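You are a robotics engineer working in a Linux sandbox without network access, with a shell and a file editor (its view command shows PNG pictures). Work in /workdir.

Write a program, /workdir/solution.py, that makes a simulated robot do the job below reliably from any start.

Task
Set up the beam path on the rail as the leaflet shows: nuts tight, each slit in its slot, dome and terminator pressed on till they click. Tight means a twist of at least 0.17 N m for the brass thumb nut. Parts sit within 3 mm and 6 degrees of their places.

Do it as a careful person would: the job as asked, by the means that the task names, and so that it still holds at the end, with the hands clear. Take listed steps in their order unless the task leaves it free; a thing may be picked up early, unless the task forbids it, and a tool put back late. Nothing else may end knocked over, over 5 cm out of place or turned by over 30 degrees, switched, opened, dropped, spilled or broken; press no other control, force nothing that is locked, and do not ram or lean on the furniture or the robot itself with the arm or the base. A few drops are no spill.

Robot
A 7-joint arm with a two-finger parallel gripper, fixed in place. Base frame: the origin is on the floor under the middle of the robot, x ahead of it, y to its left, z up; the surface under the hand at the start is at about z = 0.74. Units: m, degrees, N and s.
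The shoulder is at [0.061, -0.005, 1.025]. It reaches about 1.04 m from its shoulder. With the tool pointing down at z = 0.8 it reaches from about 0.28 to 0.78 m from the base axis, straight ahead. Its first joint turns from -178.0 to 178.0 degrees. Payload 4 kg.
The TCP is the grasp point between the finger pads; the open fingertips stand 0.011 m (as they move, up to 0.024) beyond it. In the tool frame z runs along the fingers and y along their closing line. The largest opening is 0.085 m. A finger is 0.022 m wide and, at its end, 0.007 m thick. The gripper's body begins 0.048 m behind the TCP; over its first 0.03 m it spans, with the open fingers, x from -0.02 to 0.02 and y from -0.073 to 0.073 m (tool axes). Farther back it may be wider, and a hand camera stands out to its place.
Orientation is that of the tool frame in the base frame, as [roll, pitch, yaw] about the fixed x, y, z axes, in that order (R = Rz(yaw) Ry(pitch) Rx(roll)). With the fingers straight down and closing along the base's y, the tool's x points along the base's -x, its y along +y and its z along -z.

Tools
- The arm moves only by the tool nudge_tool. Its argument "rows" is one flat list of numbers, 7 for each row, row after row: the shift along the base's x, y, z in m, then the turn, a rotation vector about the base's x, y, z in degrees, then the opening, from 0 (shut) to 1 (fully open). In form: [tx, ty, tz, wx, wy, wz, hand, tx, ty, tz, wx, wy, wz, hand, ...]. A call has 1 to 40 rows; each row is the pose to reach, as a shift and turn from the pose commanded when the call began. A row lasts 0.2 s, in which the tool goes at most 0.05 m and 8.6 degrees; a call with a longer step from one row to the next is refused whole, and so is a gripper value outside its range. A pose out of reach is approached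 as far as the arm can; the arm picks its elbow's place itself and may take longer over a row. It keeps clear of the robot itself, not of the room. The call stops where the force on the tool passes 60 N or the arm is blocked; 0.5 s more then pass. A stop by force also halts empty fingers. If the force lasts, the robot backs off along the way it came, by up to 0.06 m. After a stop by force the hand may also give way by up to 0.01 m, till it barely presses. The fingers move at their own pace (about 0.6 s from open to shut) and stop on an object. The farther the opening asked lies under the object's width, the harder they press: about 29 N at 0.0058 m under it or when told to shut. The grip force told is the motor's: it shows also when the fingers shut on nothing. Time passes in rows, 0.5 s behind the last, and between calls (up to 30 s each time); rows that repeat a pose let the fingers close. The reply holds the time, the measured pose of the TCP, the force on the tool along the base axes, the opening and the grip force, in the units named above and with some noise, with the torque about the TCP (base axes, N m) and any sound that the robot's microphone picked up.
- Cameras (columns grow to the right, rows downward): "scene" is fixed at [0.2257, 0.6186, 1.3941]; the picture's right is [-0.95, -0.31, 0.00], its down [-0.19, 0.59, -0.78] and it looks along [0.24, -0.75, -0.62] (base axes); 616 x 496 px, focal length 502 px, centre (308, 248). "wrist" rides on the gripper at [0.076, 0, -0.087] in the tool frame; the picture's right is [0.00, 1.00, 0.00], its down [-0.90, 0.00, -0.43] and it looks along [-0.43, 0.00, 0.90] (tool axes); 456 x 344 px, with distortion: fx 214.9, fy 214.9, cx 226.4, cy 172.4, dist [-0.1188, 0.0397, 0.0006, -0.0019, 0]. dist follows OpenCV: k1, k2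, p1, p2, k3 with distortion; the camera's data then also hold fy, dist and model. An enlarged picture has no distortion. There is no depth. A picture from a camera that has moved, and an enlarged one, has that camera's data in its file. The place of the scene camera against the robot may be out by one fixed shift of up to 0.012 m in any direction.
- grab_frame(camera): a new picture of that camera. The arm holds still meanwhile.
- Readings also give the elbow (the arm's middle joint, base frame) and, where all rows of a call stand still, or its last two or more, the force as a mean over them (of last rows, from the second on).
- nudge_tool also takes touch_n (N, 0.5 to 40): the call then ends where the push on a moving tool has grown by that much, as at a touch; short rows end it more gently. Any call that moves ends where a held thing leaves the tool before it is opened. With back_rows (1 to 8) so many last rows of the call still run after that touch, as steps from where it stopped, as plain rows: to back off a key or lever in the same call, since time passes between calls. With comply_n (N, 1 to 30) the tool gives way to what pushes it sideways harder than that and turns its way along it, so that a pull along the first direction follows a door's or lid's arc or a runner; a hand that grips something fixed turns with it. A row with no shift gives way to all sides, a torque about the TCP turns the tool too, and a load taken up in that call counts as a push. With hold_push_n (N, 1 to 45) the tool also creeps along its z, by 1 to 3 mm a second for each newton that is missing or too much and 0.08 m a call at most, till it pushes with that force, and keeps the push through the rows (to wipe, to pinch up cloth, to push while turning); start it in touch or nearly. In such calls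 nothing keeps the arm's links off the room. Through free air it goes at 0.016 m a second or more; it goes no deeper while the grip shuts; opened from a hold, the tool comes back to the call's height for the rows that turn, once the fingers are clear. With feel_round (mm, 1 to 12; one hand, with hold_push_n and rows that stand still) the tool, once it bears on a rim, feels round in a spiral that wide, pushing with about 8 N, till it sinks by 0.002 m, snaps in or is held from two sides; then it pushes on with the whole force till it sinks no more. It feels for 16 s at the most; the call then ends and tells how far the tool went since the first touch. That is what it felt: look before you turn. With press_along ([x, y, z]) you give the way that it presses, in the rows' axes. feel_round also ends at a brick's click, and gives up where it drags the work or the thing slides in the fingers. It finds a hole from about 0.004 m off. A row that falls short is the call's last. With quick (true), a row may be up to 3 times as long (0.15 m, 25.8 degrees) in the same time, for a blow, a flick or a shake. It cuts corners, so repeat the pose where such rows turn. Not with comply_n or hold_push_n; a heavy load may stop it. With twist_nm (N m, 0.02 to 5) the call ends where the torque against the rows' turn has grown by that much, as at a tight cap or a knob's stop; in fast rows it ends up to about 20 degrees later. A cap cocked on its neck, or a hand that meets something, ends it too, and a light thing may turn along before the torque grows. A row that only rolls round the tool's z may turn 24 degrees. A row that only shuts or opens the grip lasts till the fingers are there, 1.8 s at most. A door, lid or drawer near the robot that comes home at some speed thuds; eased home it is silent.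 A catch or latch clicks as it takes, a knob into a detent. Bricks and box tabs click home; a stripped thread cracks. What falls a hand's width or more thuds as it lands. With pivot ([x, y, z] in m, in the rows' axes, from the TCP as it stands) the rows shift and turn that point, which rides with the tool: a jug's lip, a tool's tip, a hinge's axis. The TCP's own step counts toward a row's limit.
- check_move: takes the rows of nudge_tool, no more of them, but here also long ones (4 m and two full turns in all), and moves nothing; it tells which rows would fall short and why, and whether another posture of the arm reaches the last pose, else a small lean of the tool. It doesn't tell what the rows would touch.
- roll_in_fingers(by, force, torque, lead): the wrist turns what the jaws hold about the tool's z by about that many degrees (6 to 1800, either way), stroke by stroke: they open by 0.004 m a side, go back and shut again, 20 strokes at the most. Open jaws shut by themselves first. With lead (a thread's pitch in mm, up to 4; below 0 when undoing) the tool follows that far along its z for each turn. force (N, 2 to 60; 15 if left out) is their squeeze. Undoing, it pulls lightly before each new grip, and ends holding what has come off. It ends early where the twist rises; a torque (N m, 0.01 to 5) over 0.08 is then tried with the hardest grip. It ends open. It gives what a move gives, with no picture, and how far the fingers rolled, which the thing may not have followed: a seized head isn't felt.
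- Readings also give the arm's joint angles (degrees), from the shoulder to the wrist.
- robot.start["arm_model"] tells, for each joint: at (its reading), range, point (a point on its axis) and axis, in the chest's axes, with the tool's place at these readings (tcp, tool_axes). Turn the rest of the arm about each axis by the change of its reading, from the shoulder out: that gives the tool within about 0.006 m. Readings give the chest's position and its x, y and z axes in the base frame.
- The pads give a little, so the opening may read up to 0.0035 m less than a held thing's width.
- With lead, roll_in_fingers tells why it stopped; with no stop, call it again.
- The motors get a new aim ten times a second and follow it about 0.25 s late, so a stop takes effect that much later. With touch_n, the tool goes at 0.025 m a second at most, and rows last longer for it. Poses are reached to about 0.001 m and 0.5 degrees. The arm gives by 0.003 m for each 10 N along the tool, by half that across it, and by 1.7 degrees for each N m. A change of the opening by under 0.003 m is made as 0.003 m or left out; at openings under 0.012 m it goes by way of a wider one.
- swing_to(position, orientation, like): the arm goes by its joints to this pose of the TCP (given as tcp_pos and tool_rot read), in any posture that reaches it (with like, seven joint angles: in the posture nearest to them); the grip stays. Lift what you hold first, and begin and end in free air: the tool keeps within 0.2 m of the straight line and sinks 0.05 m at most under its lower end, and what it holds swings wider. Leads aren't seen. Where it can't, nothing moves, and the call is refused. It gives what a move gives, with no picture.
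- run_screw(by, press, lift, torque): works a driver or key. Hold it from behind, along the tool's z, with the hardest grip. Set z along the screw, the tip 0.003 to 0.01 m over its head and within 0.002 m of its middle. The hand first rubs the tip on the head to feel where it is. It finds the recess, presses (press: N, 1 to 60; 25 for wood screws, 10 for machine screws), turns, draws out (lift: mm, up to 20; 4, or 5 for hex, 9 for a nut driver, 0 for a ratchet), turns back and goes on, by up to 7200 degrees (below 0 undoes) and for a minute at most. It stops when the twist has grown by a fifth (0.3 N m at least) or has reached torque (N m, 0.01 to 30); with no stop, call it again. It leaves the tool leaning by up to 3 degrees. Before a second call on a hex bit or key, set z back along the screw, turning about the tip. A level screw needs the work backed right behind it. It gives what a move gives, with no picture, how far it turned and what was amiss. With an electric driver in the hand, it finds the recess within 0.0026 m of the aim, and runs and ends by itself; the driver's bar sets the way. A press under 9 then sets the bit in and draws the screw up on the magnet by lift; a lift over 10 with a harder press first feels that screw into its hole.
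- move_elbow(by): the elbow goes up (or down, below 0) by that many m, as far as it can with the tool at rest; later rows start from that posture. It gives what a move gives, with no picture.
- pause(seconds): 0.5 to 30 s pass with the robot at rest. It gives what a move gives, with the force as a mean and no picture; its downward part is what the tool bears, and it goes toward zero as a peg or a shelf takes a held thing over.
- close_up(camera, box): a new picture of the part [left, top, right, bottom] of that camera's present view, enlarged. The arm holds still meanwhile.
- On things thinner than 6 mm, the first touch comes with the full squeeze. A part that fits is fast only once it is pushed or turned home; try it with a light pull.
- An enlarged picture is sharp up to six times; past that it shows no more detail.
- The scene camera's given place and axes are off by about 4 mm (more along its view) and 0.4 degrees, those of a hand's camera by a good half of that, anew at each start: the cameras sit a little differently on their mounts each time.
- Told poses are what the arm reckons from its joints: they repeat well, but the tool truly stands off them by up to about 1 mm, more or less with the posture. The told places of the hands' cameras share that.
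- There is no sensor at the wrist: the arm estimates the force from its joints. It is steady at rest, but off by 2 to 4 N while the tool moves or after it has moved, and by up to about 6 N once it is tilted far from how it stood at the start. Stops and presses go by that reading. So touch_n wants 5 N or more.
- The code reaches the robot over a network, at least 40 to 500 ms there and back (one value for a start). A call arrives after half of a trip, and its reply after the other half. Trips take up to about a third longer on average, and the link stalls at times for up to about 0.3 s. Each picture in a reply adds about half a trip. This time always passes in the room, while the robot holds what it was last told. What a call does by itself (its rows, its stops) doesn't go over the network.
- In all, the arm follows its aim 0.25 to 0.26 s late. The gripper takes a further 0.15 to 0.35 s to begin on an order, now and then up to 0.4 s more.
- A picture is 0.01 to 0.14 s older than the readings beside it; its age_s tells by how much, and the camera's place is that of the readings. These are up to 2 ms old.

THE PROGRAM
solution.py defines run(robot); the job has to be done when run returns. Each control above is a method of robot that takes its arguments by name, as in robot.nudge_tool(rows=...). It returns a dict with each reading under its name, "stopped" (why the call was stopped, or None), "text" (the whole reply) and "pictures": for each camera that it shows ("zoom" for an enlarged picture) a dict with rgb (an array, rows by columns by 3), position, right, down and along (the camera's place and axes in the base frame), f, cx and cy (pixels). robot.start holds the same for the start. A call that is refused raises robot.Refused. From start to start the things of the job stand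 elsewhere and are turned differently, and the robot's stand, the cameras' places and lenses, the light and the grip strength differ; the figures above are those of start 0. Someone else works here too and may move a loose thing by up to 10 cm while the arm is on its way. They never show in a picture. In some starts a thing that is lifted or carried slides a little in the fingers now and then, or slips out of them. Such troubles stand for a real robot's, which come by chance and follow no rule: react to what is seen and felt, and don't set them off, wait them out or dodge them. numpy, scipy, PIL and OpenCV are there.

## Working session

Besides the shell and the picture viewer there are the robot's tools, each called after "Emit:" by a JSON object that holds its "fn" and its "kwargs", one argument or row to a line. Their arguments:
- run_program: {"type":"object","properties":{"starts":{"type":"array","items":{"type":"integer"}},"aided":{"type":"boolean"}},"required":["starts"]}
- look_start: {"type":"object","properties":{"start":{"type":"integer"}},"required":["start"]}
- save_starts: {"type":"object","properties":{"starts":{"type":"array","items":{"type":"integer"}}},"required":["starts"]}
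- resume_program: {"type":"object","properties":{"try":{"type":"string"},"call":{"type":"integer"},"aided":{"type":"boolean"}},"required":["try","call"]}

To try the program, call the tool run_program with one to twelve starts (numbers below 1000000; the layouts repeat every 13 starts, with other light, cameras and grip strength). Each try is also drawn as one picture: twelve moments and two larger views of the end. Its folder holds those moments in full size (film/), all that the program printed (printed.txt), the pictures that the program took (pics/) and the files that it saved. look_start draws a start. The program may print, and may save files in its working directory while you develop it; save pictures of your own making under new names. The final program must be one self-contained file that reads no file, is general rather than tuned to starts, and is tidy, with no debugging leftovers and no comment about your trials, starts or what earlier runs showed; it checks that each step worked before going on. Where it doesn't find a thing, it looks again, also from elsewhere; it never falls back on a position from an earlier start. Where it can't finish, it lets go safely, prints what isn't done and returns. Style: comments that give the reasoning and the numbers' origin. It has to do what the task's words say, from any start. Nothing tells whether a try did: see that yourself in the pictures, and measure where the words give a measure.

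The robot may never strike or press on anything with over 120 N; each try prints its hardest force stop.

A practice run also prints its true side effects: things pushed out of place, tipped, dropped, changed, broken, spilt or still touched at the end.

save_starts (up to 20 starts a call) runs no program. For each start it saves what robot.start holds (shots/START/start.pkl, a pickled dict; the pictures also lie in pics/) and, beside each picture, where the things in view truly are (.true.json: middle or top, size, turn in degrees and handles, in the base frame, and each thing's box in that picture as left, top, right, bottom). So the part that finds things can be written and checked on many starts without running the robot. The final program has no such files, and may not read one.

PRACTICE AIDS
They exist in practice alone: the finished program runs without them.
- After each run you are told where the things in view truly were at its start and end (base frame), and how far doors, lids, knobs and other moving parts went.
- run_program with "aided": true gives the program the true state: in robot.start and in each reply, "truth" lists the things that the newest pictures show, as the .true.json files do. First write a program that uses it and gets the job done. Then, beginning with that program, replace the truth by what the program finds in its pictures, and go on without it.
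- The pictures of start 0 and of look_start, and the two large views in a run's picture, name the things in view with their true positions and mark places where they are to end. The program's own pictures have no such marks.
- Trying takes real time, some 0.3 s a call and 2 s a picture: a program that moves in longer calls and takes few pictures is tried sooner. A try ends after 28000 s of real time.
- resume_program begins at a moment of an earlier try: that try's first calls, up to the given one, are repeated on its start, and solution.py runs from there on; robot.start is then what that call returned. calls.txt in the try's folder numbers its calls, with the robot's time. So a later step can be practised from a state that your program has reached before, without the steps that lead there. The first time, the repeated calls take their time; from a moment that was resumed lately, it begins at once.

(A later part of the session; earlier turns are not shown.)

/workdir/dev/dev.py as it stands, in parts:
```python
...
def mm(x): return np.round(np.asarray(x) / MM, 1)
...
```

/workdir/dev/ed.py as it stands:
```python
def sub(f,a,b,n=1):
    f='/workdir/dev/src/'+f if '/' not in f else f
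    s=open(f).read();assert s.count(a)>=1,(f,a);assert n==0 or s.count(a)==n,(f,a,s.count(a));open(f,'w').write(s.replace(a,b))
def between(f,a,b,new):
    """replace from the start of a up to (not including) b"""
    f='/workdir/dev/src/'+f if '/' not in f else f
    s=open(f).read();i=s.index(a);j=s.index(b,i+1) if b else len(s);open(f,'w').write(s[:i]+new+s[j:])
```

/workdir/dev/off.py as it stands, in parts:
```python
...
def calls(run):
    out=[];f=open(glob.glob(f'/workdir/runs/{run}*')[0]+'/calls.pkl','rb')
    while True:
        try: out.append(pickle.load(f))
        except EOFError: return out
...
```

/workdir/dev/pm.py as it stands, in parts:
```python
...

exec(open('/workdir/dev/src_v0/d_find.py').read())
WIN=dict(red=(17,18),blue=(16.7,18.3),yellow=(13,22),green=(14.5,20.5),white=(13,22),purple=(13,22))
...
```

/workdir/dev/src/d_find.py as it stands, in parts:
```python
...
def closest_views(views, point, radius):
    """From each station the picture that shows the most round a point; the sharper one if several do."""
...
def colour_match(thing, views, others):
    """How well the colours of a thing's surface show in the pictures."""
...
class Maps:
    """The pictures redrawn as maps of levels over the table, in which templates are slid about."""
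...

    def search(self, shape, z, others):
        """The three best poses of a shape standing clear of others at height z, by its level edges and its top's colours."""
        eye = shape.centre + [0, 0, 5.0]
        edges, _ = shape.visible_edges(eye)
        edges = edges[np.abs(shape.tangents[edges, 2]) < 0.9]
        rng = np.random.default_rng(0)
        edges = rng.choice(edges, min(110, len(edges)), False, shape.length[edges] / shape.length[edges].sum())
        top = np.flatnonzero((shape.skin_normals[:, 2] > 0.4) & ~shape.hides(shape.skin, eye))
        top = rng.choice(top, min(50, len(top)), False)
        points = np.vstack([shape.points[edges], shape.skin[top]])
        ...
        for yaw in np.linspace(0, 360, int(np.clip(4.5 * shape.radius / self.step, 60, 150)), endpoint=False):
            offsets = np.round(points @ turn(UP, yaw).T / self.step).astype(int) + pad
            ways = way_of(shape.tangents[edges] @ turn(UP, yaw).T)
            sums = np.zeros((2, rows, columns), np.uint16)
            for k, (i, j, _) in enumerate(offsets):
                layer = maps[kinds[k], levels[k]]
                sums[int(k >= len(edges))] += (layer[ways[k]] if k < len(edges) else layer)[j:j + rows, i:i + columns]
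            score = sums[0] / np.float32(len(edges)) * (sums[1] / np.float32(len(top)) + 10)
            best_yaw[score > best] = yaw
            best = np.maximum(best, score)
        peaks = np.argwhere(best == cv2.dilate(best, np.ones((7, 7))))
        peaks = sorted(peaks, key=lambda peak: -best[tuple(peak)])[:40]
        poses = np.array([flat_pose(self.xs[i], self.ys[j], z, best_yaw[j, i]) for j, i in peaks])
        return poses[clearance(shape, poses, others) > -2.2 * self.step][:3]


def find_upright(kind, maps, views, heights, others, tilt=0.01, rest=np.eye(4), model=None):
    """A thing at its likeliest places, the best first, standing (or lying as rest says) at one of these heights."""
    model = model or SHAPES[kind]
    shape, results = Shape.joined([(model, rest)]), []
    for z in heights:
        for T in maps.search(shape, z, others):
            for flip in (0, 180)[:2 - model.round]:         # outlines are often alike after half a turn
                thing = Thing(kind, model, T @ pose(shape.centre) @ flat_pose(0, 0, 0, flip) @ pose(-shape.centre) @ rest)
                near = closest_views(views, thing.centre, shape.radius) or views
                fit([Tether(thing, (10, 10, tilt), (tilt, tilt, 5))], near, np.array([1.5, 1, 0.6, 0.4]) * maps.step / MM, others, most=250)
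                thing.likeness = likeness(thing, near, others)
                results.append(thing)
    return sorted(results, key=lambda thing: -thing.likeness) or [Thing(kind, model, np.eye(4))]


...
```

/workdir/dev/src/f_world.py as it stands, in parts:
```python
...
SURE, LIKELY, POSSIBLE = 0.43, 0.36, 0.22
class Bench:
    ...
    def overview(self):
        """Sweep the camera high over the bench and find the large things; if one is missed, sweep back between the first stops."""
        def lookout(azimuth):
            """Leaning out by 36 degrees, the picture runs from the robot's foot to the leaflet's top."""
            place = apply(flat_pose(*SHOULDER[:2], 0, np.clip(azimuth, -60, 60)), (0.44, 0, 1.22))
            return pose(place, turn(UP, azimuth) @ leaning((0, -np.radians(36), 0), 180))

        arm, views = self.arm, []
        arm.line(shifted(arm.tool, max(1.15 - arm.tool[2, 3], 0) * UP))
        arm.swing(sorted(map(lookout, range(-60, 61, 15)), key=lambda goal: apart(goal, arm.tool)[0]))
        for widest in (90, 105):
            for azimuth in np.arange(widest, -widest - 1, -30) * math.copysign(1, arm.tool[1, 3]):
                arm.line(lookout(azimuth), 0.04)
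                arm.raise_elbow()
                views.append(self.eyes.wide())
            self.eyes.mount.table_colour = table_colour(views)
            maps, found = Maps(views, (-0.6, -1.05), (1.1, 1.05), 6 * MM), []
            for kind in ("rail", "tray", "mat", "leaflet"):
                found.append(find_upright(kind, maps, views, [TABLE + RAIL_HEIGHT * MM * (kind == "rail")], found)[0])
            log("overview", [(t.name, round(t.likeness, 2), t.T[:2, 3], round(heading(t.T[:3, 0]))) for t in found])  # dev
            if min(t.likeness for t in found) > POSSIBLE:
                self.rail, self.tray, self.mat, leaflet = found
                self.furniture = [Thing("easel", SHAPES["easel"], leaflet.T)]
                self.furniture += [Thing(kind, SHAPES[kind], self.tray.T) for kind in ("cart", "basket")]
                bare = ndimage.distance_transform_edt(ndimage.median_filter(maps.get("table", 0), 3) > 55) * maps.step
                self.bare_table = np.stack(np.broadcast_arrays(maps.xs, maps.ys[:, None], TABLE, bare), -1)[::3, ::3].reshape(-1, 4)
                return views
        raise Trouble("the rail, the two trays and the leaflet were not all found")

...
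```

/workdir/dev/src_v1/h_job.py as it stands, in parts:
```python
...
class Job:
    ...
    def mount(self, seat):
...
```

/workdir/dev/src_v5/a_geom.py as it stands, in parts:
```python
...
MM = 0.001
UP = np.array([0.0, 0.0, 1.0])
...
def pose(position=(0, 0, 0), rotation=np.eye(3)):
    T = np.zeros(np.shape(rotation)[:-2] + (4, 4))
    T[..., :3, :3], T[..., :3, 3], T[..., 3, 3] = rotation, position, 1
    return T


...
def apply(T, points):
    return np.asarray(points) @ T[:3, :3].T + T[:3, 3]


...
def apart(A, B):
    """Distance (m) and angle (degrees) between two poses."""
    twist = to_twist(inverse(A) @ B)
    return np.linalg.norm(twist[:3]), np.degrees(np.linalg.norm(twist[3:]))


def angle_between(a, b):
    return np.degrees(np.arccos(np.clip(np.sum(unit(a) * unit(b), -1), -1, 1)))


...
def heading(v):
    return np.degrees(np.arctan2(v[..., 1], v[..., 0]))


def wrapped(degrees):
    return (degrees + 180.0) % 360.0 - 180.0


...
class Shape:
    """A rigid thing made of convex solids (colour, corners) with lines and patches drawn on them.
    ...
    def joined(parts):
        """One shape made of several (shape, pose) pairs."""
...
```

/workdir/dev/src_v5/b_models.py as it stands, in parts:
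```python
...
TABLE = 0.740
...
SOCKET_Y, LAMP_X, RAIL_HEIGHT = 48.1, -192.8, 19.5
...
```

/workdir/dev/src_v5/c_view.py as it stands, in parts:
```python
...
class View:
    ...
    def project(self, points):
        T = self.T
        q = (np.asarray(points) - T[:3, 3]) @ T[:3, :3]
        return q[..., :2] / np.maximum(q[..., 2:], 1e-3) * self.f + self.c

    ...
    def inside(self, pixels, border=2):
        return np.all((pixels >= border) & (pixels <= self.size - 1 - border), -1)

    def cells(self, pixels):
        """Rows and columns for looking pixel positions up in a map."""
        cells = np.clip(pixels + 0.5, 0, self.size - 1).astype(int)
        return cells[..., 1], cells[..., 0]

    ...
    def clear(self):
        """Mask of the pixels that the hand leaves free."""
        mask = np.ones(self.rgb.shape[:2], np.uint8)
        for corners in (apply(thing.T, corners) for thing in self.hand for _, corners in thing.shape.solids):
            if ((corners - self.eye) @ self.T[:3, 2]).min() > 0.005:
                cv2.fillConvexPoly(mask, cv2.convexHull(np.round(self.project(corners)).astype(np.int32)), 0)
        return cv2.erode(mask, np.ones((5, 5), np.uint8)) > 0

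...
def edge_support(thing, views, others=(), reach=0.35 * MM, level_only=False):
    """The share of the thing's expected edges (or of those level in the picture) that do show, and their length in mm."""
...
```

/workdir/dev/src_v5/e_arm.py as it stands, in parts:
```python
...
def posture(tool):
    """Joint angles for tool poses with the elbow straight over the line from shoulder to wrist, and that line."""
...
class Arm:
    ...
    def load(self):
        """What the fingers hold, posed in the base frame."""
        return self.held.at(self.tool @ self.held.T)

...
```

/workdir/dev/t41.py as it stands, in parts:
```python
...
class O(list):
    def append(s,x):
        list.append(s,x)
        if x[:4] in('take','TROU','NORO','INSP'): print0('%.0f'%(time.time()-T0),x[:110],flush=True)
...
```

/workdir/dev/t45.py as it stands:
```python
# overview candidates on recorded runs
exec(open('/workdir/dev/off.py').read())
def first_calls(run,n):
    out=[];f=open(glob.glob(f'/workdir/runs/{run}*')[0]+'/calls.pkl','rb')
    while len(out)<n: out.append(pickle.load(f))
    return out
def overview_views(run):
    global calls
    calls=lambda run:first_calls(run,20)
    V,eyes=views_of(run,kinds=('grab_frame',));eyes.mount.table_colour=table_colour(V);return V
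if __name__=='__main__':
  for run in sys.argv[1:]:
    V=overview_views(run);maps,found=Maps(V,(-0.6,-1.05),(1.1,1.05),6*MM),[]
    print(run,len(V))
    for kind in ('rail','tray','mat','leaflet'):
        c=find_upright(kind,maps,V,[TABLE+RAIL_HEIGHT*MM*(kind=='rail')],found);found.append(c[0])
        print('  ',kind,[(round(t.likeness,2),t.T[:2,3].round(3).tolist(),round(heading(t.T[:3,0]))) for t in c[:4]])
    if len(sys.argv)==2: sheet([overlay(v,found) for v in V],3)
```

View /workdir/pics/m.png

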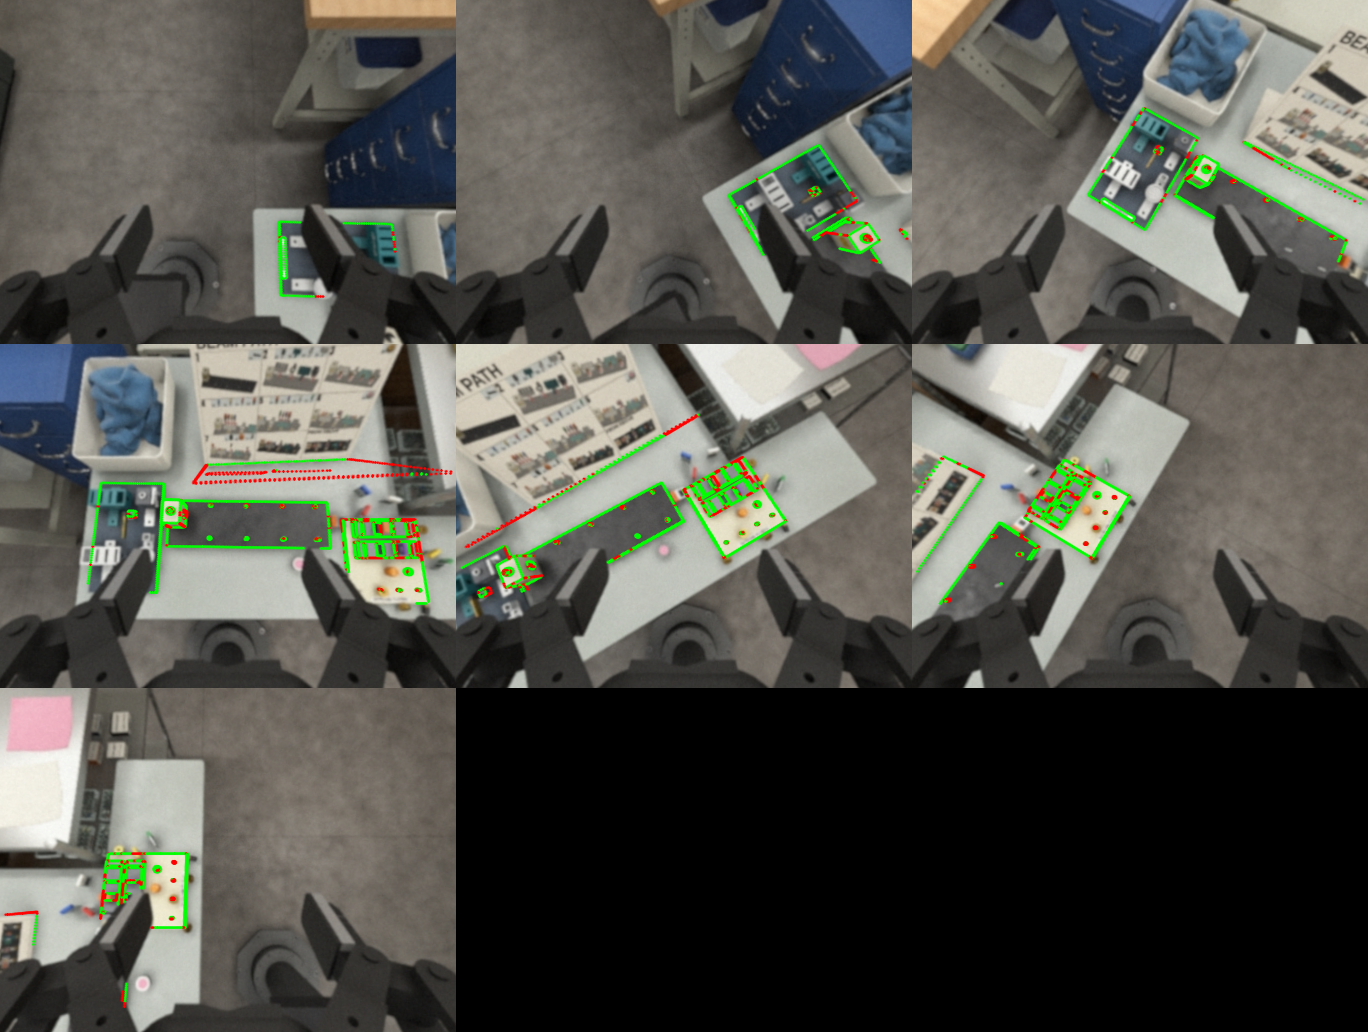

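```bash
cd /workdir; export OMP_NUM_THREADS=1 OPENBLAS_NUM_THREADS=1; python3 - <<'EOF'
exec(open('/workdir/dev/ed.py').read())
f='d_find.py'
sub(f,'''    def search(self, shape, z, others):
        """The three best poses of a shape standing clear of others at height z, by its level edges and its top's colours."""''',
'''    def search(self, shape, z, others, facing):
        """The three best poses of a shape standing clear of others at height z, by its level edges and its top's colours.
        If it is known to be facing the robot, its x points away from there."""''')
sub(f,'''            best_yaw[score > best] = yaw
''','''            if facing:
                score *= np.abs(wrapped(np.degrees(np.arctan2(self.ys[:, None], self.xs)) - yaw)) < 60
            best_yaw[score > best] = yaw
''')
sub(f,'''    shape, results = Shape.joined([(model, rest)]), []
    for z in heights:
        for T in maps.search(shape, z, others):
            for flip in (0, 180)[:2 - model.round]:         # outlines are often alike after half a turn''',
'''    shape, facing, results = Shape.joined([(model, rest)]), kind == "leaflet", []
    for z in heights:
        for T in maps.search(shape, z, others, facing):
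            for flip in (0,) if model.round or facing else (0, 180):        # outlines are often alike after half a turn''')
EOF
cat > dev/t46.py <<'EOF'
__name__='x';exec(open('/workdir/dev/t45.py').read())
for run in sys.argv[1:]:
    V=overview_views(run);maps,found=Maps(V,(-0.6,-1.05),(1.1,1.05),6*MM),[]
    print(run,len(V),V[0].mount.table_colour)
    for kind in ('rail','tray','mat','leaflet'):
        c=find_upright(kind,maps,V,[TABLE+RAIL_HEIGHT*MM*(kind=='rail')],found);found.append(c[0]);t=c[0];near=closest_views(V,t.centre,t.shape.radius)
        rival=next((o for o in c if np.linalg.norm(o.centre-t.centre)>.01 or apart(o.T,t.T)[1]>10),None)
        print('   %-8s %.2f'%(kind,t.likeness),t.T[:2,3].round(3),round(heading(t.T[:3,0])),'edges %.2f colour %.2f'%(edge_support(t,near,found[:-1],.45*MM)[0],colour_match(t,near,found[:-1])),'rival',rival and (round(rival.likeness,2),mm(rival.centre-t.centre)[:2].tolist(),round(apart(rival.T,t.T)[1])))
    m=found[2];px=[]
    for v in V:
        p=apply(m.T,m.shape.skin[(m.shape.skin_colours=='navy')&(m.shape.skin_normals[:,2]>.9)]);q=v.project(p);ok=v.inside(q,5)&v.clear[v.cells(q)]
        px.append(cv2.GaussianBlur(v.rgb.astype(np.float32),(0,0),.9)[v.cells(q[ok])]*np.float32([.6,.62,.61]/v.mount.table_colour))
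    h=cv2.cvtColor(np.vstack(px)[None].astype(np.float32),cv2.COLOR_RGB2HSV)[0];h=h[h[:,2]<.33];print('     mat hsv',np.percentile(h,[15,50,85],axis=0).T.round(2).tolist())
EOF
python3 dev/t46.py 020_start56 020_start55 020_start53 019_start59 > /tmp/a.txt & python3 dev/t46.py 020_start57 019_start52 019_start54 > /tmp/b.txt; wait; cat /tmp/a.txt /tmp/b.txt
```

```text
020_start56 7 [191. 194. 186.]
   rail     0.34 [ 0.614 -0.058] -91 edges 0.71 colour 0.47 rival (0.15, [0.2, -0.3], 180)
   tray     0.48 [ 0.499 -0.421] 0 edges 0.64 colour 0.74 rival (0.23, [-53.4, 0.2], 0)
   mat      0.26 [0.567 0.274] -1 edges 0.73 colour 0.36 rival (0.21, [-67.7, 0.9], 0)
   leaflet  0.65 [ 0.782 -0.145] 3 edges 0.72 colour 0.92 rival (0.23, [-435.3, 55.6], 2)
     mat hsv [[187.8, 208.96, 212.92], [0.09, 0.19, 0.46], [0.2, 0.26, 0.31]]
020_start55 7 [160. 159. 152.]
   rail     0.31 [ 0.576 -0.167] -89 edges 0.67 colour 0.47 rival (0.17, [-314.8, 177.8], 179)
   tray     0.53 [ 0.451 -0.523] 0 edges 0.63 colour 0.84 rival (0.29, [-54.1, -0.6], 1)
   mat      0.25 [0.514 0.172] -4 edges 0.69 colour 0.37 rival (0.23, [-1.3, 0.8], 180)
   leaflet  0.60 [ 0.782 -0.23 ] 4 edges 0.68 colour 0.89 rival (0.28, [-20.2, 74.9], 1)
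     mat hsv [[188.12, 212.61, 215.78], [0.09, 0.19, 0.41], [0.19, 0.26, 0.31]]
020_start53 7 [160. 167. 159.]
   rail     0.45 [0.468 0.524] -41 edges 0.75 colour 0.59 rival (0.2, [-67.7, 59.2], 0)
   tray     0.60 [0.616 0.162] 46 edges 0.71 colour 0.85 rival (0.31, [-39.3, -40.6], 1)
   mat      0.34 [0.164 0.684] 45 edges 0.72 colour 0.47 rival (0.27, [-36.2, -36.8], 0)
   leaflet  0.70 [0.625 0.546] 33 edges 0.78 colour 0.91 rival (0.23, [-336.2, -266.9], 12)
     mat hsv [[190.14, 211.51, 216.5], [0.11, 0.18, 0.25], [0.18, 0.24, 0.3]]
019_start59 7 [162. 155. 142.]
   rail     0.38 [0.459 0.452] -40 edges 0.76 colour 0.50 rival (0.19, [2.3, -2.4], 180)
   tray     0.49 [0.615 0.094] 45 edges 0.62 colour 0.79 rival (0.32, [-39.1, -40.0], 1)
   mat      0.25 [0.156 0.625] 42 edges 0.80 colour 0.32 rival (0.22, [0.4, 0.5], 180)
   leaflet  0.66 [0.665 0.484] 27 edges 0.75 colour 0.89 rival (0.15, [-481.0, -169.9], 16)
     mat hsv [[186.81, 214.05, 221.77], [0.07, 0.13, 0.4], [0.16, 0.24, 0.3]]
020_start57 7 [180. 180. 167.]
   rail     0.43 [ 0.524 -0.21 ] 146 edges 0.75 colour 0.58 rival (0.2, [-1.9, 1.2], 180)
   tray     0.46 [ 0.453 -0.519] 0 edges 0.67 colour 0.69 rival (0.28, [-48.6, -1.1], 3)
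   mat      0.35 [0.503 0.173] 2 edges 0.79 colour 0.44 rival (0.3, [0.8, 0.3], 180)
   leaflet  0.69 [ 0.779 -0.161] -2 edges 0.77 colour 0.90 rival (0.2, [-485.0, -446.7], 1)
     mat hsv [[186.46, 210.57, 213.35], [0.09, 0.18, 0.4], [0.18, 0.27, 0.32]]
019_start52 7 [157. 167. 171.]
   rail     0.48 [ 0.595 -0.125] -93 edges 0.80 colour 0.60 rival (0.18, [-0.3, -1.1], 180)
   tray     0.53 [ 0.451 -0.468] 0 edges 0.68 colour 0.79 rival (0.23, [-50.3, -6.2], 6)
   mat      0.37 [0.5   0.222] 0 edges 0.82 colour 0.45 rival (0.27, [0.8, 0.1], 180)
   leaflet  0.65 [ 0.75  -0.208] -18 edges 0.75 colour 0.88 rival (0.3, [19.4, 82.8], 3)
     mat hsv [[191.04, 213.4, 215.94], [0.14, 0.2, 0.44], [0.19, 0.25, 0.31]]
019_start54 7 [158. 163. 167.]
   rail     0.47 [ 0.52 -0.11] -92 edges 0.80 colour 0.60 rival (0.22, [-1.5, -42.8], 0)
   tray     0.48 [ 0.398 -0.469] 0 edges 0.64 colour 0.76 rival (0.25, [-43.2, 0.5], 1)
   mat      0.38 [0.454 0.232] 4 edges 0.84 colour 0.45 rival (0.26, [0.8, 0.1], 180)
   leaflet  0.62 [ 0.659 -0.143] -11 edges 0.69 colour 0.92 rival (0.32, [-24.7, -132.7], 2)
     mat hsv [[192.7, 212.9, 217.54], [0.12, 0.2, 0.29], [0.2, 0.27, 0.31]]
```

```bash
cd /workdir; python3 - <<'EOF'
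exec(open('/workdir/dev/ed.py').read())
f='d_find.py'
sub(f,'- yaw)) < 60','- yaw)) < 75')
sub(f,'''    shape, facing, results = Shape.joined([(model, rest)]), kind == "leaflet", []''','''    shape, results = Shape.joined([(model, rest)]), []
    facing = kind in ("leaflet", "mat")     # their writing is meant to be read from the robot's side''')
f='f_world.py'
sub(f,'''        for widest in (90, 105):''','''        for widest, least in ((90, POSSIBLE), (105, 0.15)):     # the parts on the dark tray hide half of its colour''')
sub(f,'''            if min(t.likeness for t in found) > POSSIBLE:''','''            if min(t.likeness for t in found) > least:''')
EOF
sed -n '561,570p' runs/020_start53/calls.log | cut -c1-260; grep -n -A12 "^\[565" runs/020_start53/log.txt | cut -c1-200 | head -20; echo; awk -F'[][ ]' '$2>=340 && $2<=385' runs/020_start53/log.txt | cut -c1-200 | grep -v "outline\|leaning"
```

```text
561 close_up {'camera': 'wrist', 'box': [173.1, 171.9, 283.8, 255.4]} | 
562 nudge_tool {'rows': 10} | clock: 1808.6 ; tcp_pos: [0.6047, 0.4058, 0.9034] ; tool_rot: [-179.9, 0.7, 0.4] ; force: [-0.9, -1.1, 2.5] ; moment: [0.0, -0.21, 0.07] ; grip_width: 0.0 ; grasp_force: 33.4 ; joint angles: [28.3, 64.6, -37.9, 30.9, -146.8, -90.5
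563 move_elbow {'by': 0.04} | clock: 1810.6 ; tcp_pos: [0.6047, 0.4069, 0.9041] ; tool_rot: [-180.0, 0.6, 0.4] ; force: [1.0, -0.2, -0.3] ; moment: [-0.1, -0.02, 0.04] ; grip_width: 0.0 ; grasp_force: 32.2 ; joint angles: [34.1, 61.6, -10.4, 31.3, -171.3, -88.
564 nudge_tool {'rows': 26, 'touch_n': 6} | clock: 1816.2 ; tcp_pos: [0.6055, 0.4065, 0.8742] ; tool_rot: [-180.0, 0.6, 0.4] ; force: [-0.1, -0.4, 3.1] ; moment: [-0.1, 0.02, 0.12] ; grip_width: 0.0 ; grasp_force: 30.9 ; joint angles: [28.8, 64.6, -31.1, 34.7,
565 nudge_tool {'rows': 12, 'hold_push_n': 30} | clock: 1819.6 ; tcp_pos: [0.6054, 0.4062, 0.873] ; tool_rot: [-179.6, 0.1, 0.4] ; force: [-7.6, -8.0, 29.8] ; mean force: [-6.17, -6.16, 25.17] ; moment: [-0.11, 0.33, 0.17] ; grip_width: 0.0 ; grasp_force: 31.1
566 nudge_tool {'rows': 7} | clock: 1822.1 ; tcp_pos: [0.6052, 0.4065, 0.9109] ; tool_rot: [-179.9, 0.5, 0.4] ; force: [0.1, -0.9, 0.4] ; moment: [0.01, 0.02, 0.01] ; grip_width: 0.0 ; grasp_force: 32.7 ; joint angles: [29.5, 63.7, -32.8, 29.8, -151.3, -90.9, 
567 close_up {'camera': 'wrist', 'box': [170.8, 128.1, 283.9, 213.5]} | 
568 nudge_tool {'rows': 32} | clock: 1828.9 ; tcp_pos: [0.5027, 0.4578, 0.9724] ; tool_rot: [174.0, -2.1, 73.7] ; force: [0.5, -2.4, 1.9] ; moment: [0.26, 0.04, 0.16] ; grip_width: 0.0853 ; grasp_force: 0.1 ; joint angles: [27.3, 72.9, -105.2, 50.3, -87.5, -11
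569 nudge_tool {'rows': 26} | clock: 1835.5 ; tcp_pos: [0.4651, 0.4414, 1.0478] ; tool_rot: [-169.1, 9.1, -39.4] ; force: [0.7, -1.5, 2.0] ; moment: [0.01, 0.11, -0.1] ; grip_width: 0.0853 ; grasp_force: 0.0 ; joint angles: [14.0, 61.0, -97.7, 60.1, -115.1, -9
570 move_elbow {'by': 0.162} | clock: 1838.8 ; tcp_pos: [0.4651, 0.4417, 1.0473] ; tool_rot: [-169.1, 9.1, -39.3] ; force: [0.1, -0.2, 1.2] ; moment: [-0.22, 0.12, 0.04] ; grip_width: 0.0853 ; grasp_force: 0.0 ; joint angles: [26.3, 37.3, -33.0, 60.6, -169.1, 
490:[565 2254s]   pressed on top 30 [-7.6 -8.  29.8] snap None
491-[567 2261s] rail support 0.679 moved [ 0.2  0.8 -0. ] 0.287
492-[567 2261s] confirm terminator was 0.43 now 0.514 moved [ 0.2  0.  -0.3] 0.222
493-[567 2261s]     sits? terminator [ 0.2  0.  -0.3] 0.162
494-[567 2261s]     sits? terminator [ 0.2  0.  -0.3] 0.162
495-[567 2261s]     sits? terminator [ 0.2  0.  -0.3] 0.162
496-[568 2266s] REFUSED nudge_tool row 1 steps farther than a row can; nothing moved
497-[568 2266s] no way to a station
498-[570 2271s]   elbow 0.142 [  26.3   37.3  -33.    60.6 -169.1  -75.5   86.4]
499-[579 2286s] rail support 0.689 moved [ 0.1 -0.6 -0.5] 0.121
500-[579 2286s] confirm nut was 0.43 now 0.623 moved [ 0.2 -0.2  0.2] 0.387
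501-[579 2286s]     sits? nut [ 0.4 -0.3  0.7] 0.224
502-[579 2287s] confirm nut was 0.43 now 0.768 moved [ 0.1 -0.1 -0.2] 0.59

[340 1552s]   touched True off seat [ 0.1 -0.   1.3] force [0.  0.6 3. ] 
[343 1558s] rail support 0.869 moved [-0.1 -0.1 -0.1] 0.0241
[343 1558s] confirm blue was 0.43 now 0.664 moved [0.1 0.  0.6] 0.295
[343 1558s]     sits? blue [0.1 0.  0.6] 0.295
[343 1558s]     sits? blue [0.1 0.  0.6] 0.295
[343 1558s]     sits? blue [0.1 0.  0.6] 0.295
[343 1558s] STATE green
[343 1563s] take green cost 17.4 lean in part 90 lean 15 tip [ 2.6  0.  23. ] 46 58
[347 1574s] confirm green was 0.596 now 0.694 moved [-0.1  0.1 -0.1] 0.184
[349 1578s]   at grasp: touched False [-0.5  0.7  0. ] 0.21 joints [ 25.6  62.5  25.6  60.7 -14.   49.9 -26.5] force [0.6 1.  2.6]
[350 1580s]   width 13.9 of 46 force [0.6 0.1 7.3]
[352 1583s] TROUBLE the fingers did not close properly on the green part
[352 1583s] STATE green
[352 1583s] hunt green [0.748 0.112 0.744]
[360 1592s]   elbow 0.0159 [  35.6   21.9   30.7   98.2  -11.7   35.2 -121.4]
[370 1604s] confirm purple was 0.641 now 0.626 moved [-0.4  0.7 -0.6] 0.424
[370 1604s] confirm orange was 0.622 now 0.628 moved [-0.6  1.2 -0.5] 0.839
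[370 1604s] confirm terminator was 0.495 now 0.433 moved [-0.1  0.7 -0.7] 0.95
[370 1604s] confirm white was 0.693 now 0.62 moved [ 0.1  1.  -1. ] 0.258
[370 1606s]   candidates [('green', 0.61)]
[370 1606s] found green 0.628 [0.758 0.127 0.743] tilt 86
[370 1614s] take terminator cost 14.3 lean in part 90 lean 30 tip [-2.4 10.2 12.9] 25.8 37.8
[373 1623s] confirm terminator was 0.495 now 0.583 moved [ 0.1 -0.5  0.1] 0.421
[375 1626s]   at grasp: touched False [0.2 0.3 0.2] 0.182 joints [ 34.2  58.3  24.4  77.8  10.9  31.7 -68. ] force [0.8 0.7 1.3]
[376 1627s]   width 26 of 25.8 force [0.9 0.7 1.1]
[377 1628s]   held terminator support 0.85 0.85  change in tool [0.2 0.2 0.1] [-0.1  0.  -0.2]
[380 1644s]   parked at [ 0.7 -0.1 -0.6] [0.  1.5 4.5]
[383 1647s] confirm terminator was 0.43 now 0.624 moved [ 2.  -0.7 -0. ] 0.282
[383 1647s] STATE green
[383 1647s] take green cost 7.43 lean in part 45 lean 41 tip [ 6.4 -0.  33.6] 30 42
```

```bash
cd /workdir; awk -F'[][ ]' '$2>=466 && $2<=550' runs/020_start57/log.txt | cut -c1-200 | grep -v "outline\|leaning"
```

```text
[468 1700s] rail support 0.728 moved [ 0.2 -0.1 -0.1] 0.0156
[468 1700s] confirm screen was 0.43 now 0.324 moved [ 0.8 -0.2  0.8] 2.01
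[468 1700s]     sits? screen [ 0.8 -0.2  0.8] 2.01
[468 1700s]     sits? screen [ 0.8 -0.2  0.8] 2.01
[468 1700s]     sits? screen [ 0.8 -0.2  0.8] 2.01
[468 1700s] STATE terminator
[468 1707s] take terminator cost 14.9 lean in part 75 lean 22 tip [-1.6  0.4  4.1] 15.2 21.2
[471 1713s] confirm terminator was 0.539 now 0.484 moved [-0.5 -0.1 -0. ] 0.893
[473 1717s]   at grasp: touched False [-0.1 -0.7 -0.5] 0.265 joints [-58.2  74.2   5.3  29.  -24.9  66.6  18.7] force [0.  1.  2.1]
[474 1718s]   width 14.3 of 15.2 force [-0.1  0.7  0.9]
[475 1718s]   held terminator support 0.58 0.58  change in tool [0.4 0.9 0.4] [-0.3  0.4  0.5]
[478 1743s]   parked at [ 0.4  0.1 -0.4] [-1.8  0.8  5.8]
[481 1746s] confirm terminator was 0.43 now 0.49 moved [2.  1.7 0. ] 0.101
[481 1746s] STATE terminator
[481 1746s] take terminator cost 6.97 lean in part 60 lean 30 tip [-0.6  0.   9.8] 15.2 27.2
[483 1749s]   elbow 0.0347 [  30.3   38.9   18.2  112.3   42.2   25.1 -107.4]
[484 1750s] confirm terminator was 0.43 now 0.579 moved [ 0.3 -0.2  0. ] 0.335
[486 1754s]   at grasp: touched False [-0.2 -0.8 -1.6] 0.311 joints [  28.9   46.4   21.8  111.2   43.9   17.3 -109.1] force [ 0.3  0.4 -0.1]
[487 1755s]   width 14.7 of 15.2 force [ 0.3 -0.4 -0.2]
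[488 1755s]   held terminator support 0.69 0.74  change in tool [-0.3  0.4  0.2] [-0.3 -1.7  1. ]
[489 1758s] TROUBLE the terminator part can't be put in as it is held
[491 1777s]   parked at [0.4 0.4 0.3] [0.1 0.9 6.6]
[494 1780s] confirm terminator was 0.43 now 0.535 moved [0.5 0.4 0. ] 1.43
[494 1780s] take terminator cost 6.88 lean in part 60 lean 29 tip [-0.6  0.   9.8] 15.2 27.2
[496 1782s] confirm terminator was 0.43 now 0.563 moved [0.  0.1 0. ] 0.306
[498 1785s]   at grasp: touched False [0.6 0.1 0.2] 0.358 joints [ 12.5  50.1  12.4  94.8  38.   23.9 -90.7] force [0.9 1.1 0.7]
[499 1786s]   width 14.7 of 15.2 force [0.7 0.9 0.7]
[500 1787s]   held terminator support 0.70 0.72  change in tool [ 0.1 -0.8  0.1] [ 0.2 -1.8 -0.1]
[501 1789s] TROUBLE the terminator part can't be put in as it is held
[503 1806s]   parked at [ 0.4 -0.1 -0.1] [-0.8  0.8  1.9]
[506 1809s] confirm terminator was 0.43 now 0.579 moved [-2.7 -3.7  0. ] 0.76
[506 1809s] take terminator cost 6.92 lean in part 60 lean 29 tip [-0.6  0.   9.8] 15.2 27.2
[508 1811s] confirm terminator was 0.43 now 0.573 moved [0. 0. 0.] 0.156
[510 1815s]   at grasp: touched False [-0.4 -0.2 -0.4] 0.319 joints [ 13.6  50.3  13.9  95.5  37.8  23.5 -91.6] force [0.7 0.9 1.2]
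[511 1816s]   width 14.7 of 15.2 force [0.7 1.3 0.7]
[512 1816s]   held terminator support 0.71 0.74  change in tool [ 0.3 -0.2  0.6] [-0.2 -1.8  1. ]
[513 1819s] TROUBLE the terminator part can't be put in as it is held
[515 1834s]   parked at [0.1 0.3 0.8] [0.6 1.  0.1]
[518 1837s] confirm terminator was 0.43 now 0.497 moved [-0.3 -0.2  0. ] 1.01
[518 1837s] take terminator cost 6.93 lean in part 60 lean 29 tip [-0.6  0.   9.8] 15.2 27.2
[520 1839s] confirm terminator was 0.43 now 0.546 moved [ 0.1 -0.1  0. ] 0.219
[522 1842s]   at grasp: touched False [-0.1  0.1 -0.2] 0.237 joints [ 13.7  50.3  14.   95.2  36.7  23.2 -90.3] force [-1.3  0.1  1.8]
[523 1843s]   width 14.7 of 15.2 force [-1.3  0.1  1.9]
[524 1844s]   held terminator support 0.69 0.74  change in tool [-0.1 -0.1 -0. ] [-0.  -1.6  0.1]
[525 1846s] TROUBLE the terminator part can't be put in as it is held
[527 1862s]   parked at [-0.  -0.2  0.2] [1.8 1.4 1.9]
[530 1866s] confirm terminator was 0.43 now 0.559 moved [ 0.2 -0.6  0. ] 1.21
[530 1866s] take terminator cost 6.88 lean in part 60 lean 29 tip [-0.6  0.   9.8] 15.2 27.2
[532 1868s] confirm terminator was 0.43 now 0.58 moved [-0.1  0.1  0. ] 0.105
[534 1872s]   at grasp: touched False [0.3 0.2 0. ] 0.385 joints [ 13.6  50.5  13.8  94.3  35.4  24.6 -89.3] force [0.4 1.6 0.5]
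[535 1873s]   width 14.7 of 15.2 force [0.3 1.7 0.7]
[536 1874s]   held terminator support 0.70 0.72  change in tool [ 0.1 -0.3  0.3] [ 0.1 -1.8 -0. ]
[539 1884s]   held terminator support 0.76 0.77  change in tool [0.2 0.7 0.1] [-0.  -0.6 -0.8]
[540 1887s] rail support 0.622 moved [ 0.2 -0.7  0.1] 0.194
[542 1890s]   held terminator support 0.79 0.79  change in tool [-0.   0.2 -0. ] [ 0.  -0.5 -0.3]
[543 1892s] rail support 0.628 moved [-0.2 -0.   0.3] 0.158
[544 1894s]   lined up [ 0.2 -0.8  8.3] joints [ -6.9  58.  -15.7  80.5  28.7 100.3   6.3] force [ 1.5  0.  -1.2]
[545 1899s]   touched True off seat [-1.2 -0.8  1.1] force [ 3.9  1.7 -1.9] 
[546 1906s]   pressed 16  [ 1.5 -0.5  0.6]
[547 1916s]   pressed 24 snap [ 2.3 -0.6 -1. ]
[550 1922s] rail support 0.647 moved [-0.2  0.2 -0. ] 0.102
[550 1922s] confirm terminator was 0.43 now 0.511 moved [ 0.7  0.2 -1.2] 0.561
[550 1922s]     sits? terminator [ 0.7  0.2 -1.2] 0.554
[550 1922s]     sits? terminator [ 0.7  0.2 -1.2] 0.554
[550 1922s]     sits? terminator [ 0.7  0.2 -1.2] 0.554
```

```bash
cd /workdir; cat > dev/t47.py <<'EOF'
# joint history: where the posture differs from what posture() reckons
import sys,glob,re
exec(open('/workdir/dev/off.py').read())
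for pre in sys.argv[1:]:
  for d in sorted(glob.glob(f'/workdir/runs/{pre}*')):
    print('==',d);was=False;prev=''
    for l in open(d+'/calls.log'):
        m=re.search(r'tcp_pos: (\[.*?\]) ; tool_rot: (\[.*?\]).*joint angles: (\[.*?\])',l)
        if not m: continue
        p,r,j=(np.array(eval(x)) for x in m.groups());T=pose(p,Rotation.from_euler('xyz',r,degrees=True).as_matrix());q=posture(T)[0]
        bad=abs(j[4])>100;line='%s j %s model %s'%(l.split('|')[0][:40],j.round(0),q.round(0))
        if bad!=was: print('  ',prev);print('FLIP' if bad else 'BACK',line)
        was=bad;prev=line
EOF
python3 dev/t47.py 019 020
```

```text
== /workdir/runs/019_start52
== /workdir/runs/019_start54
== /workdir/runs/019_start59
== /workdir/runs/020_start53
   559 nudge_tool {'rows': 1}  j [ 47.  46.  -8.  96. -93. -36.  59.] model [  52.   46.    0.   96.   83.   32. -120.]
FLIP 560 nudge_tool {'rows': 6}  j [  45.   42.  -11.   94. -101.  -39.   70.] model [  52.   41.    0.   94.   72.   33. -108.]
   566 nudge_tool {'rows': 7}  j [  30.   64.  -33.   30. -151.  -91.  135.] model [ 37.  61.   0.  31.  -0.  89. -36.]
BACK 568 nudge_tool {'rows': 32}  j [  27.   73. -105.   50.  -88. -111.  175.] model [48. 46.  0. 52.  5. 78. 25.]
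   568 nudge_tool {'rows': 32}  j [  27.   73. -105.   50.  -88. -111.  175.] model [48. 46.  0. 52.  5. 78. 25.]
FLIP 569 nudge_tool {'rows': 26}  j [  14.   61.  -98.   60. -115.  -96.   59.] model [ 42.  34.   0.  62. -11.  76. -81.]
== /workdir/runs/020_start55
== /workdir/runs/020_start56
== /workdir/runs/020_start57
```

```bash
cd /workdir; cat > dev/t48.py <<'EOF'
import sys,glob,re
exec(open('/workdir/dev/off.py').read())
d=glob.glob(f'/workdir/runs/{sys.argv[1]}*')[0];a,b=map(int,sys.argv[2:4])
for l in open(d+'/calls.log'):
    m=re.search(r'tcp_pos: (\[.*?\]) ; tool_rot: (\[.*?\]).*joint angles: (\[.*?\])',l)
    if not m or not a<=int(l.split()[0])<=b: continue
    p,r,j=(np.array(eval(x)) for x in m.groups());T=pose(p,Rotation.from_euler('xyz',r,degrees=True).as_matrix());q=posture(T)[0]
    print('%-42s'%l.split('|')[0][:42],p.round(3),'lean',round(angle_between(T[:3,2],-UP)),'j',j.round(0),'model',q.round(0))
EOF
python3 dev/t48.py 020_start53 543 580; awk -F'[][ ]' '$2>=540 && $2<=566' runs/020_start53/log.txt | cut -c1-200 | grep -v "outline\|leaning"
```

```text
544 nudge_tool {'rows': 1}                 [ 0.68  -0.083  0.799] lean 45 j [-26.  61.   4.  70. -54.  67. -54.] model [-28.  61.   0.  70. -51.  65. -56.]
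545 nudge_tool {'rows': 23, 'touch_n': 8}  [ 0.693 -0.054  0.767] lean 45 j [-23.  64.   3.  70. -56.  63. -53.] model [-25.  64.   0.  70. -53.  61. -55.]
546 nudge_tool {'rows': 1}                 [ 0.693 -0.054  0.767] lean 45 j [-23.  64.   3.  70. -56.  63. -53.] model [-25.  64.   0.  70. -53.  61. -55.]
548 nudge_tool {'rows': 8, 'touch_n': 15}  [ 0.693 -0.054  0.789] lean 45 j [-23.  62.   4.  70. -55.  64. -55.] model [-25.  62.   0.  70. -52.  62. -56.]
549 nudge_tool {'rows': 38}                [0.586 0.405 0.887] lean 45 j [ 45.  43. -10.  95. -98. -38.  66.] model [  52.   42.    0.   95.   76.   32. -112.]
552 nudge_tool {'rows': 2}                 [0.585 0.406 0.865] lean 45 j [ 46.  45.  -9.  96. -95. -37.  61.] model [  52.   44.    0.   96.   81.   32. -117.]
555 nudge_tool {'rows': 1}                 [0.585 0.406 0.859] lean 45 j [ 46.  46.  -9.  95. -95. -37.  62.] model [  52.   45.    0.   95.   80.   32. -117.]
556 nudge_tool {'rows': 13, 'touch_n': 8}  [0.585 0.406 0.853] lean 45 j [ 47.  46.  -8.  96. -93. -37.  59.] model [  52.   46.    0.   96.   83.   32. -120.]
557 nudge_tool {'rows': 21, 'touch_n': 16} [0.585 0.406 0.853] lean 45 j [ 47.  46.  -8.  96. -94. -37.  59.] model [  52.   46.    0.   96.   83.   32. -120.]
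558 nudge_tool {'rows': 21, 'touch_n': 24} [0.586 0.406 0.852] lean 46 j [ 47.  46.  -8.  96. -92. -37.  58.] model [  52.   46.    0.   96.   84.   32. -122.]
559 nudge_tool {'rows': 1}                 [0.586 0.406 0.851] lean 45 j [ 47.  46.  -8.  96. -93. -36.  59.] model [  52.   46.    0.   96.   83.   32. -120.]
560 nudge_tool {'rows': 6}                 [0.586 0.406 0.901] lean 45 j [  45.   42.  -11.   94. -101.  -39.   70.] model [  52.   41.    0.   94.   72.   33. -108.]
562 nudge_tool {'rows': 10}                [0.605 0.406 0.903] lean 1 j [  28.   65.  -38.   31. -147.  -90.  134.] model [ 36.  61.   0.  32.  -0.  88. -36.]
563 move_elbow {'by': 0.04}                [0.605 0.407 0.904] lean 1 j [  34.   62.  -10.   31. -171.  -88.  141.] model [ 37.  61.   0.  32.  -0.  88. -36.]
564 nudge_tool {'rows': 26, 'touch_n': 6}  [0.606 0.406 0.874] lean 1 j [  29.   65.  -31.   35. -152.  -85.  134.] model [ 37.  62.   0.  35.  -0.  83. -36.]
565 nudge_tool {'rows': 12, 'hold_push_n': [0.605 0.406 0.873] lean 0 j [  28.   64.  -32.   36. -152.  -84.  134.] model [ 37.  61.   0.  37.  -0.  81. -36.]
566 nudge_tool {'rows': 7}                 [0.605 0.406 0.911] lean 1 j [  30.   64.  -33.   30. -151.  -91.  135.] model [ 37.  61.   0.  31.  -0.  89. -36.]
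568 nudge_tool {'rows': 32}                [0.503 0.458 0.972] lean 6 j [  27.   73. -105.   50.  -88. -111.  175.] model [48. 46.  0. 52.  5. 78. 25.]
569 nudge_tool {'rows': 26}                [0.465 0.441 1.048] lean 14 j [  14.   61.  -98.   60. -115.  -96.   59.] model [ 42.  34.   0.  62. -11.  76. -81.]
570 move_elbow {'by': 0.162}               [0.465 0.442 1.047] lean 14 j [  26.   37.  -33.   61. -169.  -76.   86.] model [ 42.  34.   0.  61. -11.  76. -80.]
575 nudge_tool {'rows': 13}                [0.372 0.414 1.022] lean 28 j [  28.   16.  -36.  103. -154.  -39.   23.] model [  56.   13.    0.  104.    9.   36. -142.]
580 nudge_tool {'rows': 2}                 [0.372 0.414 1.033] lean 28 j [  27.   16.  -36.  101. -155.  -41.   24.] model [  56.   12.    0.  102.    8.   38. -141.]
[543 2168s] confirm terminator was 0.43 now 0.468 moved [-0.4  0.1  0.1] 0.0996
[545 2172s]   at grasp: touched False [ 0.1  0.1 -0.3] 0.285 joints [-23.4  64.3   3.2  70.1 -55.8  62.8 -53.3] force [ 0.4 -2.1  1.5]
[546 2173s]   width 14.9 of 15.2 force [ 0.6 -2.2  1.6]
[547 2174s]   held terminator support 0.53 0.54  change in tool [0.4 0.1 0.3] [-0.  0. -0.]
[550 2187s]   held terminator support 0.74 0.74  change in tool [ 0.2  0.3 -0.2] [-0.1  0.2  0. ]
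[551 2189s] rail support 0.793 moved [-0.3  0.  -0. ] 0.0245
[553 2192s]   held terminator support 0.75 0.72  change in tool [ 0.2  0.2 -0.2] [-0.   0.1  0.1]
[554 2194s] rail support 0.805 moved [ 0.1 -0.2 -0.1] 0.0648
[555 2196s]   lined up [-0.4 -0.6  8.2] joints [ 46.2  45.6  -8.7  95.2 -95.3 -36.9  61.8] force [ 1.3 -2.8  0.9]
[556 2203s]   touched True off seat [-0.5 -0.2  1.7] force [-0.1 -2.1  1.9] 
[557 2212s]   pressed 16  [-0.4  0.2  1.7]
[558 2225s]   pressed 24  [0.1 0.2 1.5]
[561 2231s] rail support 0.774 moved [-0.1 -0.1  0. ] 0.0791
[561 2231s] confirm terminator was 0.43 now 0.563 moved [-0.4  0.3  0.5] 0.357
[561 2231s]     sits? terminator [-0.4  0.3  0.5] 0.354
[561 2231s]     sits? terminator [-0.4  0.3  0.5] 0.354
[561 2231s]     sits? terminator [-0.4  0.3  0.5] 0.354
[561 2231s] STATE terminator
[561 2231s]     sits? terminator [-0.4  0.3  0.5] 0.354
[561 2231s]     sits? terminator [-0.4  0.3  0.5] 0.354
[561 2231s]     sits? terminator [-0.4  0.3  0.5] 0.354
[563 2236s]   elbow 0.0198 [  34.1   61.6  -10.4   31.3 -171.3  -88.   141. ]
[565 2254s]   pressed on top 30 [-7.6 -8.  29.8] snap None
```

```bash
cd /workdir; python3 - <<'EOF'
import pickle
s=pickle.load(open('shots/0/start.pkl','rb'))
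m=s['arm_model']
print(m if len(str(m))<1800 else str(m)[:1800])
EOF
grep -h "REFUSED" runs/01[6-9]*/log.txt | cut -c1-330 | sort | uniq -c | sort -rn | head -5; sed -n 549p runs/020_start53/calls.log | cut -c300-900
```

```text
{'at': [10.84, 23.0, 42.71, 92.07, -16.22, 71.37, -145.18], 'range': [[-175.0, 175.0], [-126.0, 126.0], [-175.0, 175.0], [2.0, 145.0], [-175.0, 175.0], [-117.0, 117.0], [-175.0, 175.0]], 'point': [[0.06, 0.0, -0.1284], [0.061, -0.0053, 0.0], [0.1429, 0.0039, 0.1937], [0.2267, 0.0247, 0.3856], [0.3918, -0.0827, 0.3172], [0.4742, -0.1399, 0.2833], [0.4742, -0.1398, 0.1159]], 'axis': [[0.0, 0.0, 1.0], [-0.188, 0.9822, 0.0], [-0.3837, -0.0735, -0.9205], [0.475, 0.8391, -0.265], [-0.7776, 0.5412, 0.3201], [0.5712, 0.8208, -0.0003], [0.0008, -0.0001, 1.0]], 'slides': [False, False, False, False, False, False, False], 'tcp': [0.4741, -0.1397, -0.0262], 'tool_axes': [[-1.0, 0.0002, 0.0008], [0.0002, 1.0, 0.0001], [-0.0008, 0.0001, -1.0]]}
      1 [16 26s] REFUSED swing_to it found no way there; nothing moved
      1 [16 25s] REFUSED swing_to it found no way there; nothing moved
      1 [16 24s] REFUSED swing_to it found no way there; nothing moved
      1 [15 41s] REFUSED swing_to it found no way there; nothing moved
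      1 [15 25s] REFUSED swing_to it found no way there; nothing moved
339] ; joints allow a turn about the tool's z of: [300.0, -110.0] ; chest position: [0.0, -0.0001, 1.0249] ; chest axes: [[1.0, 0.0, 0.0], [0.0, 1.0, 0.0], [0.0, 0.0, 1.0]]
```

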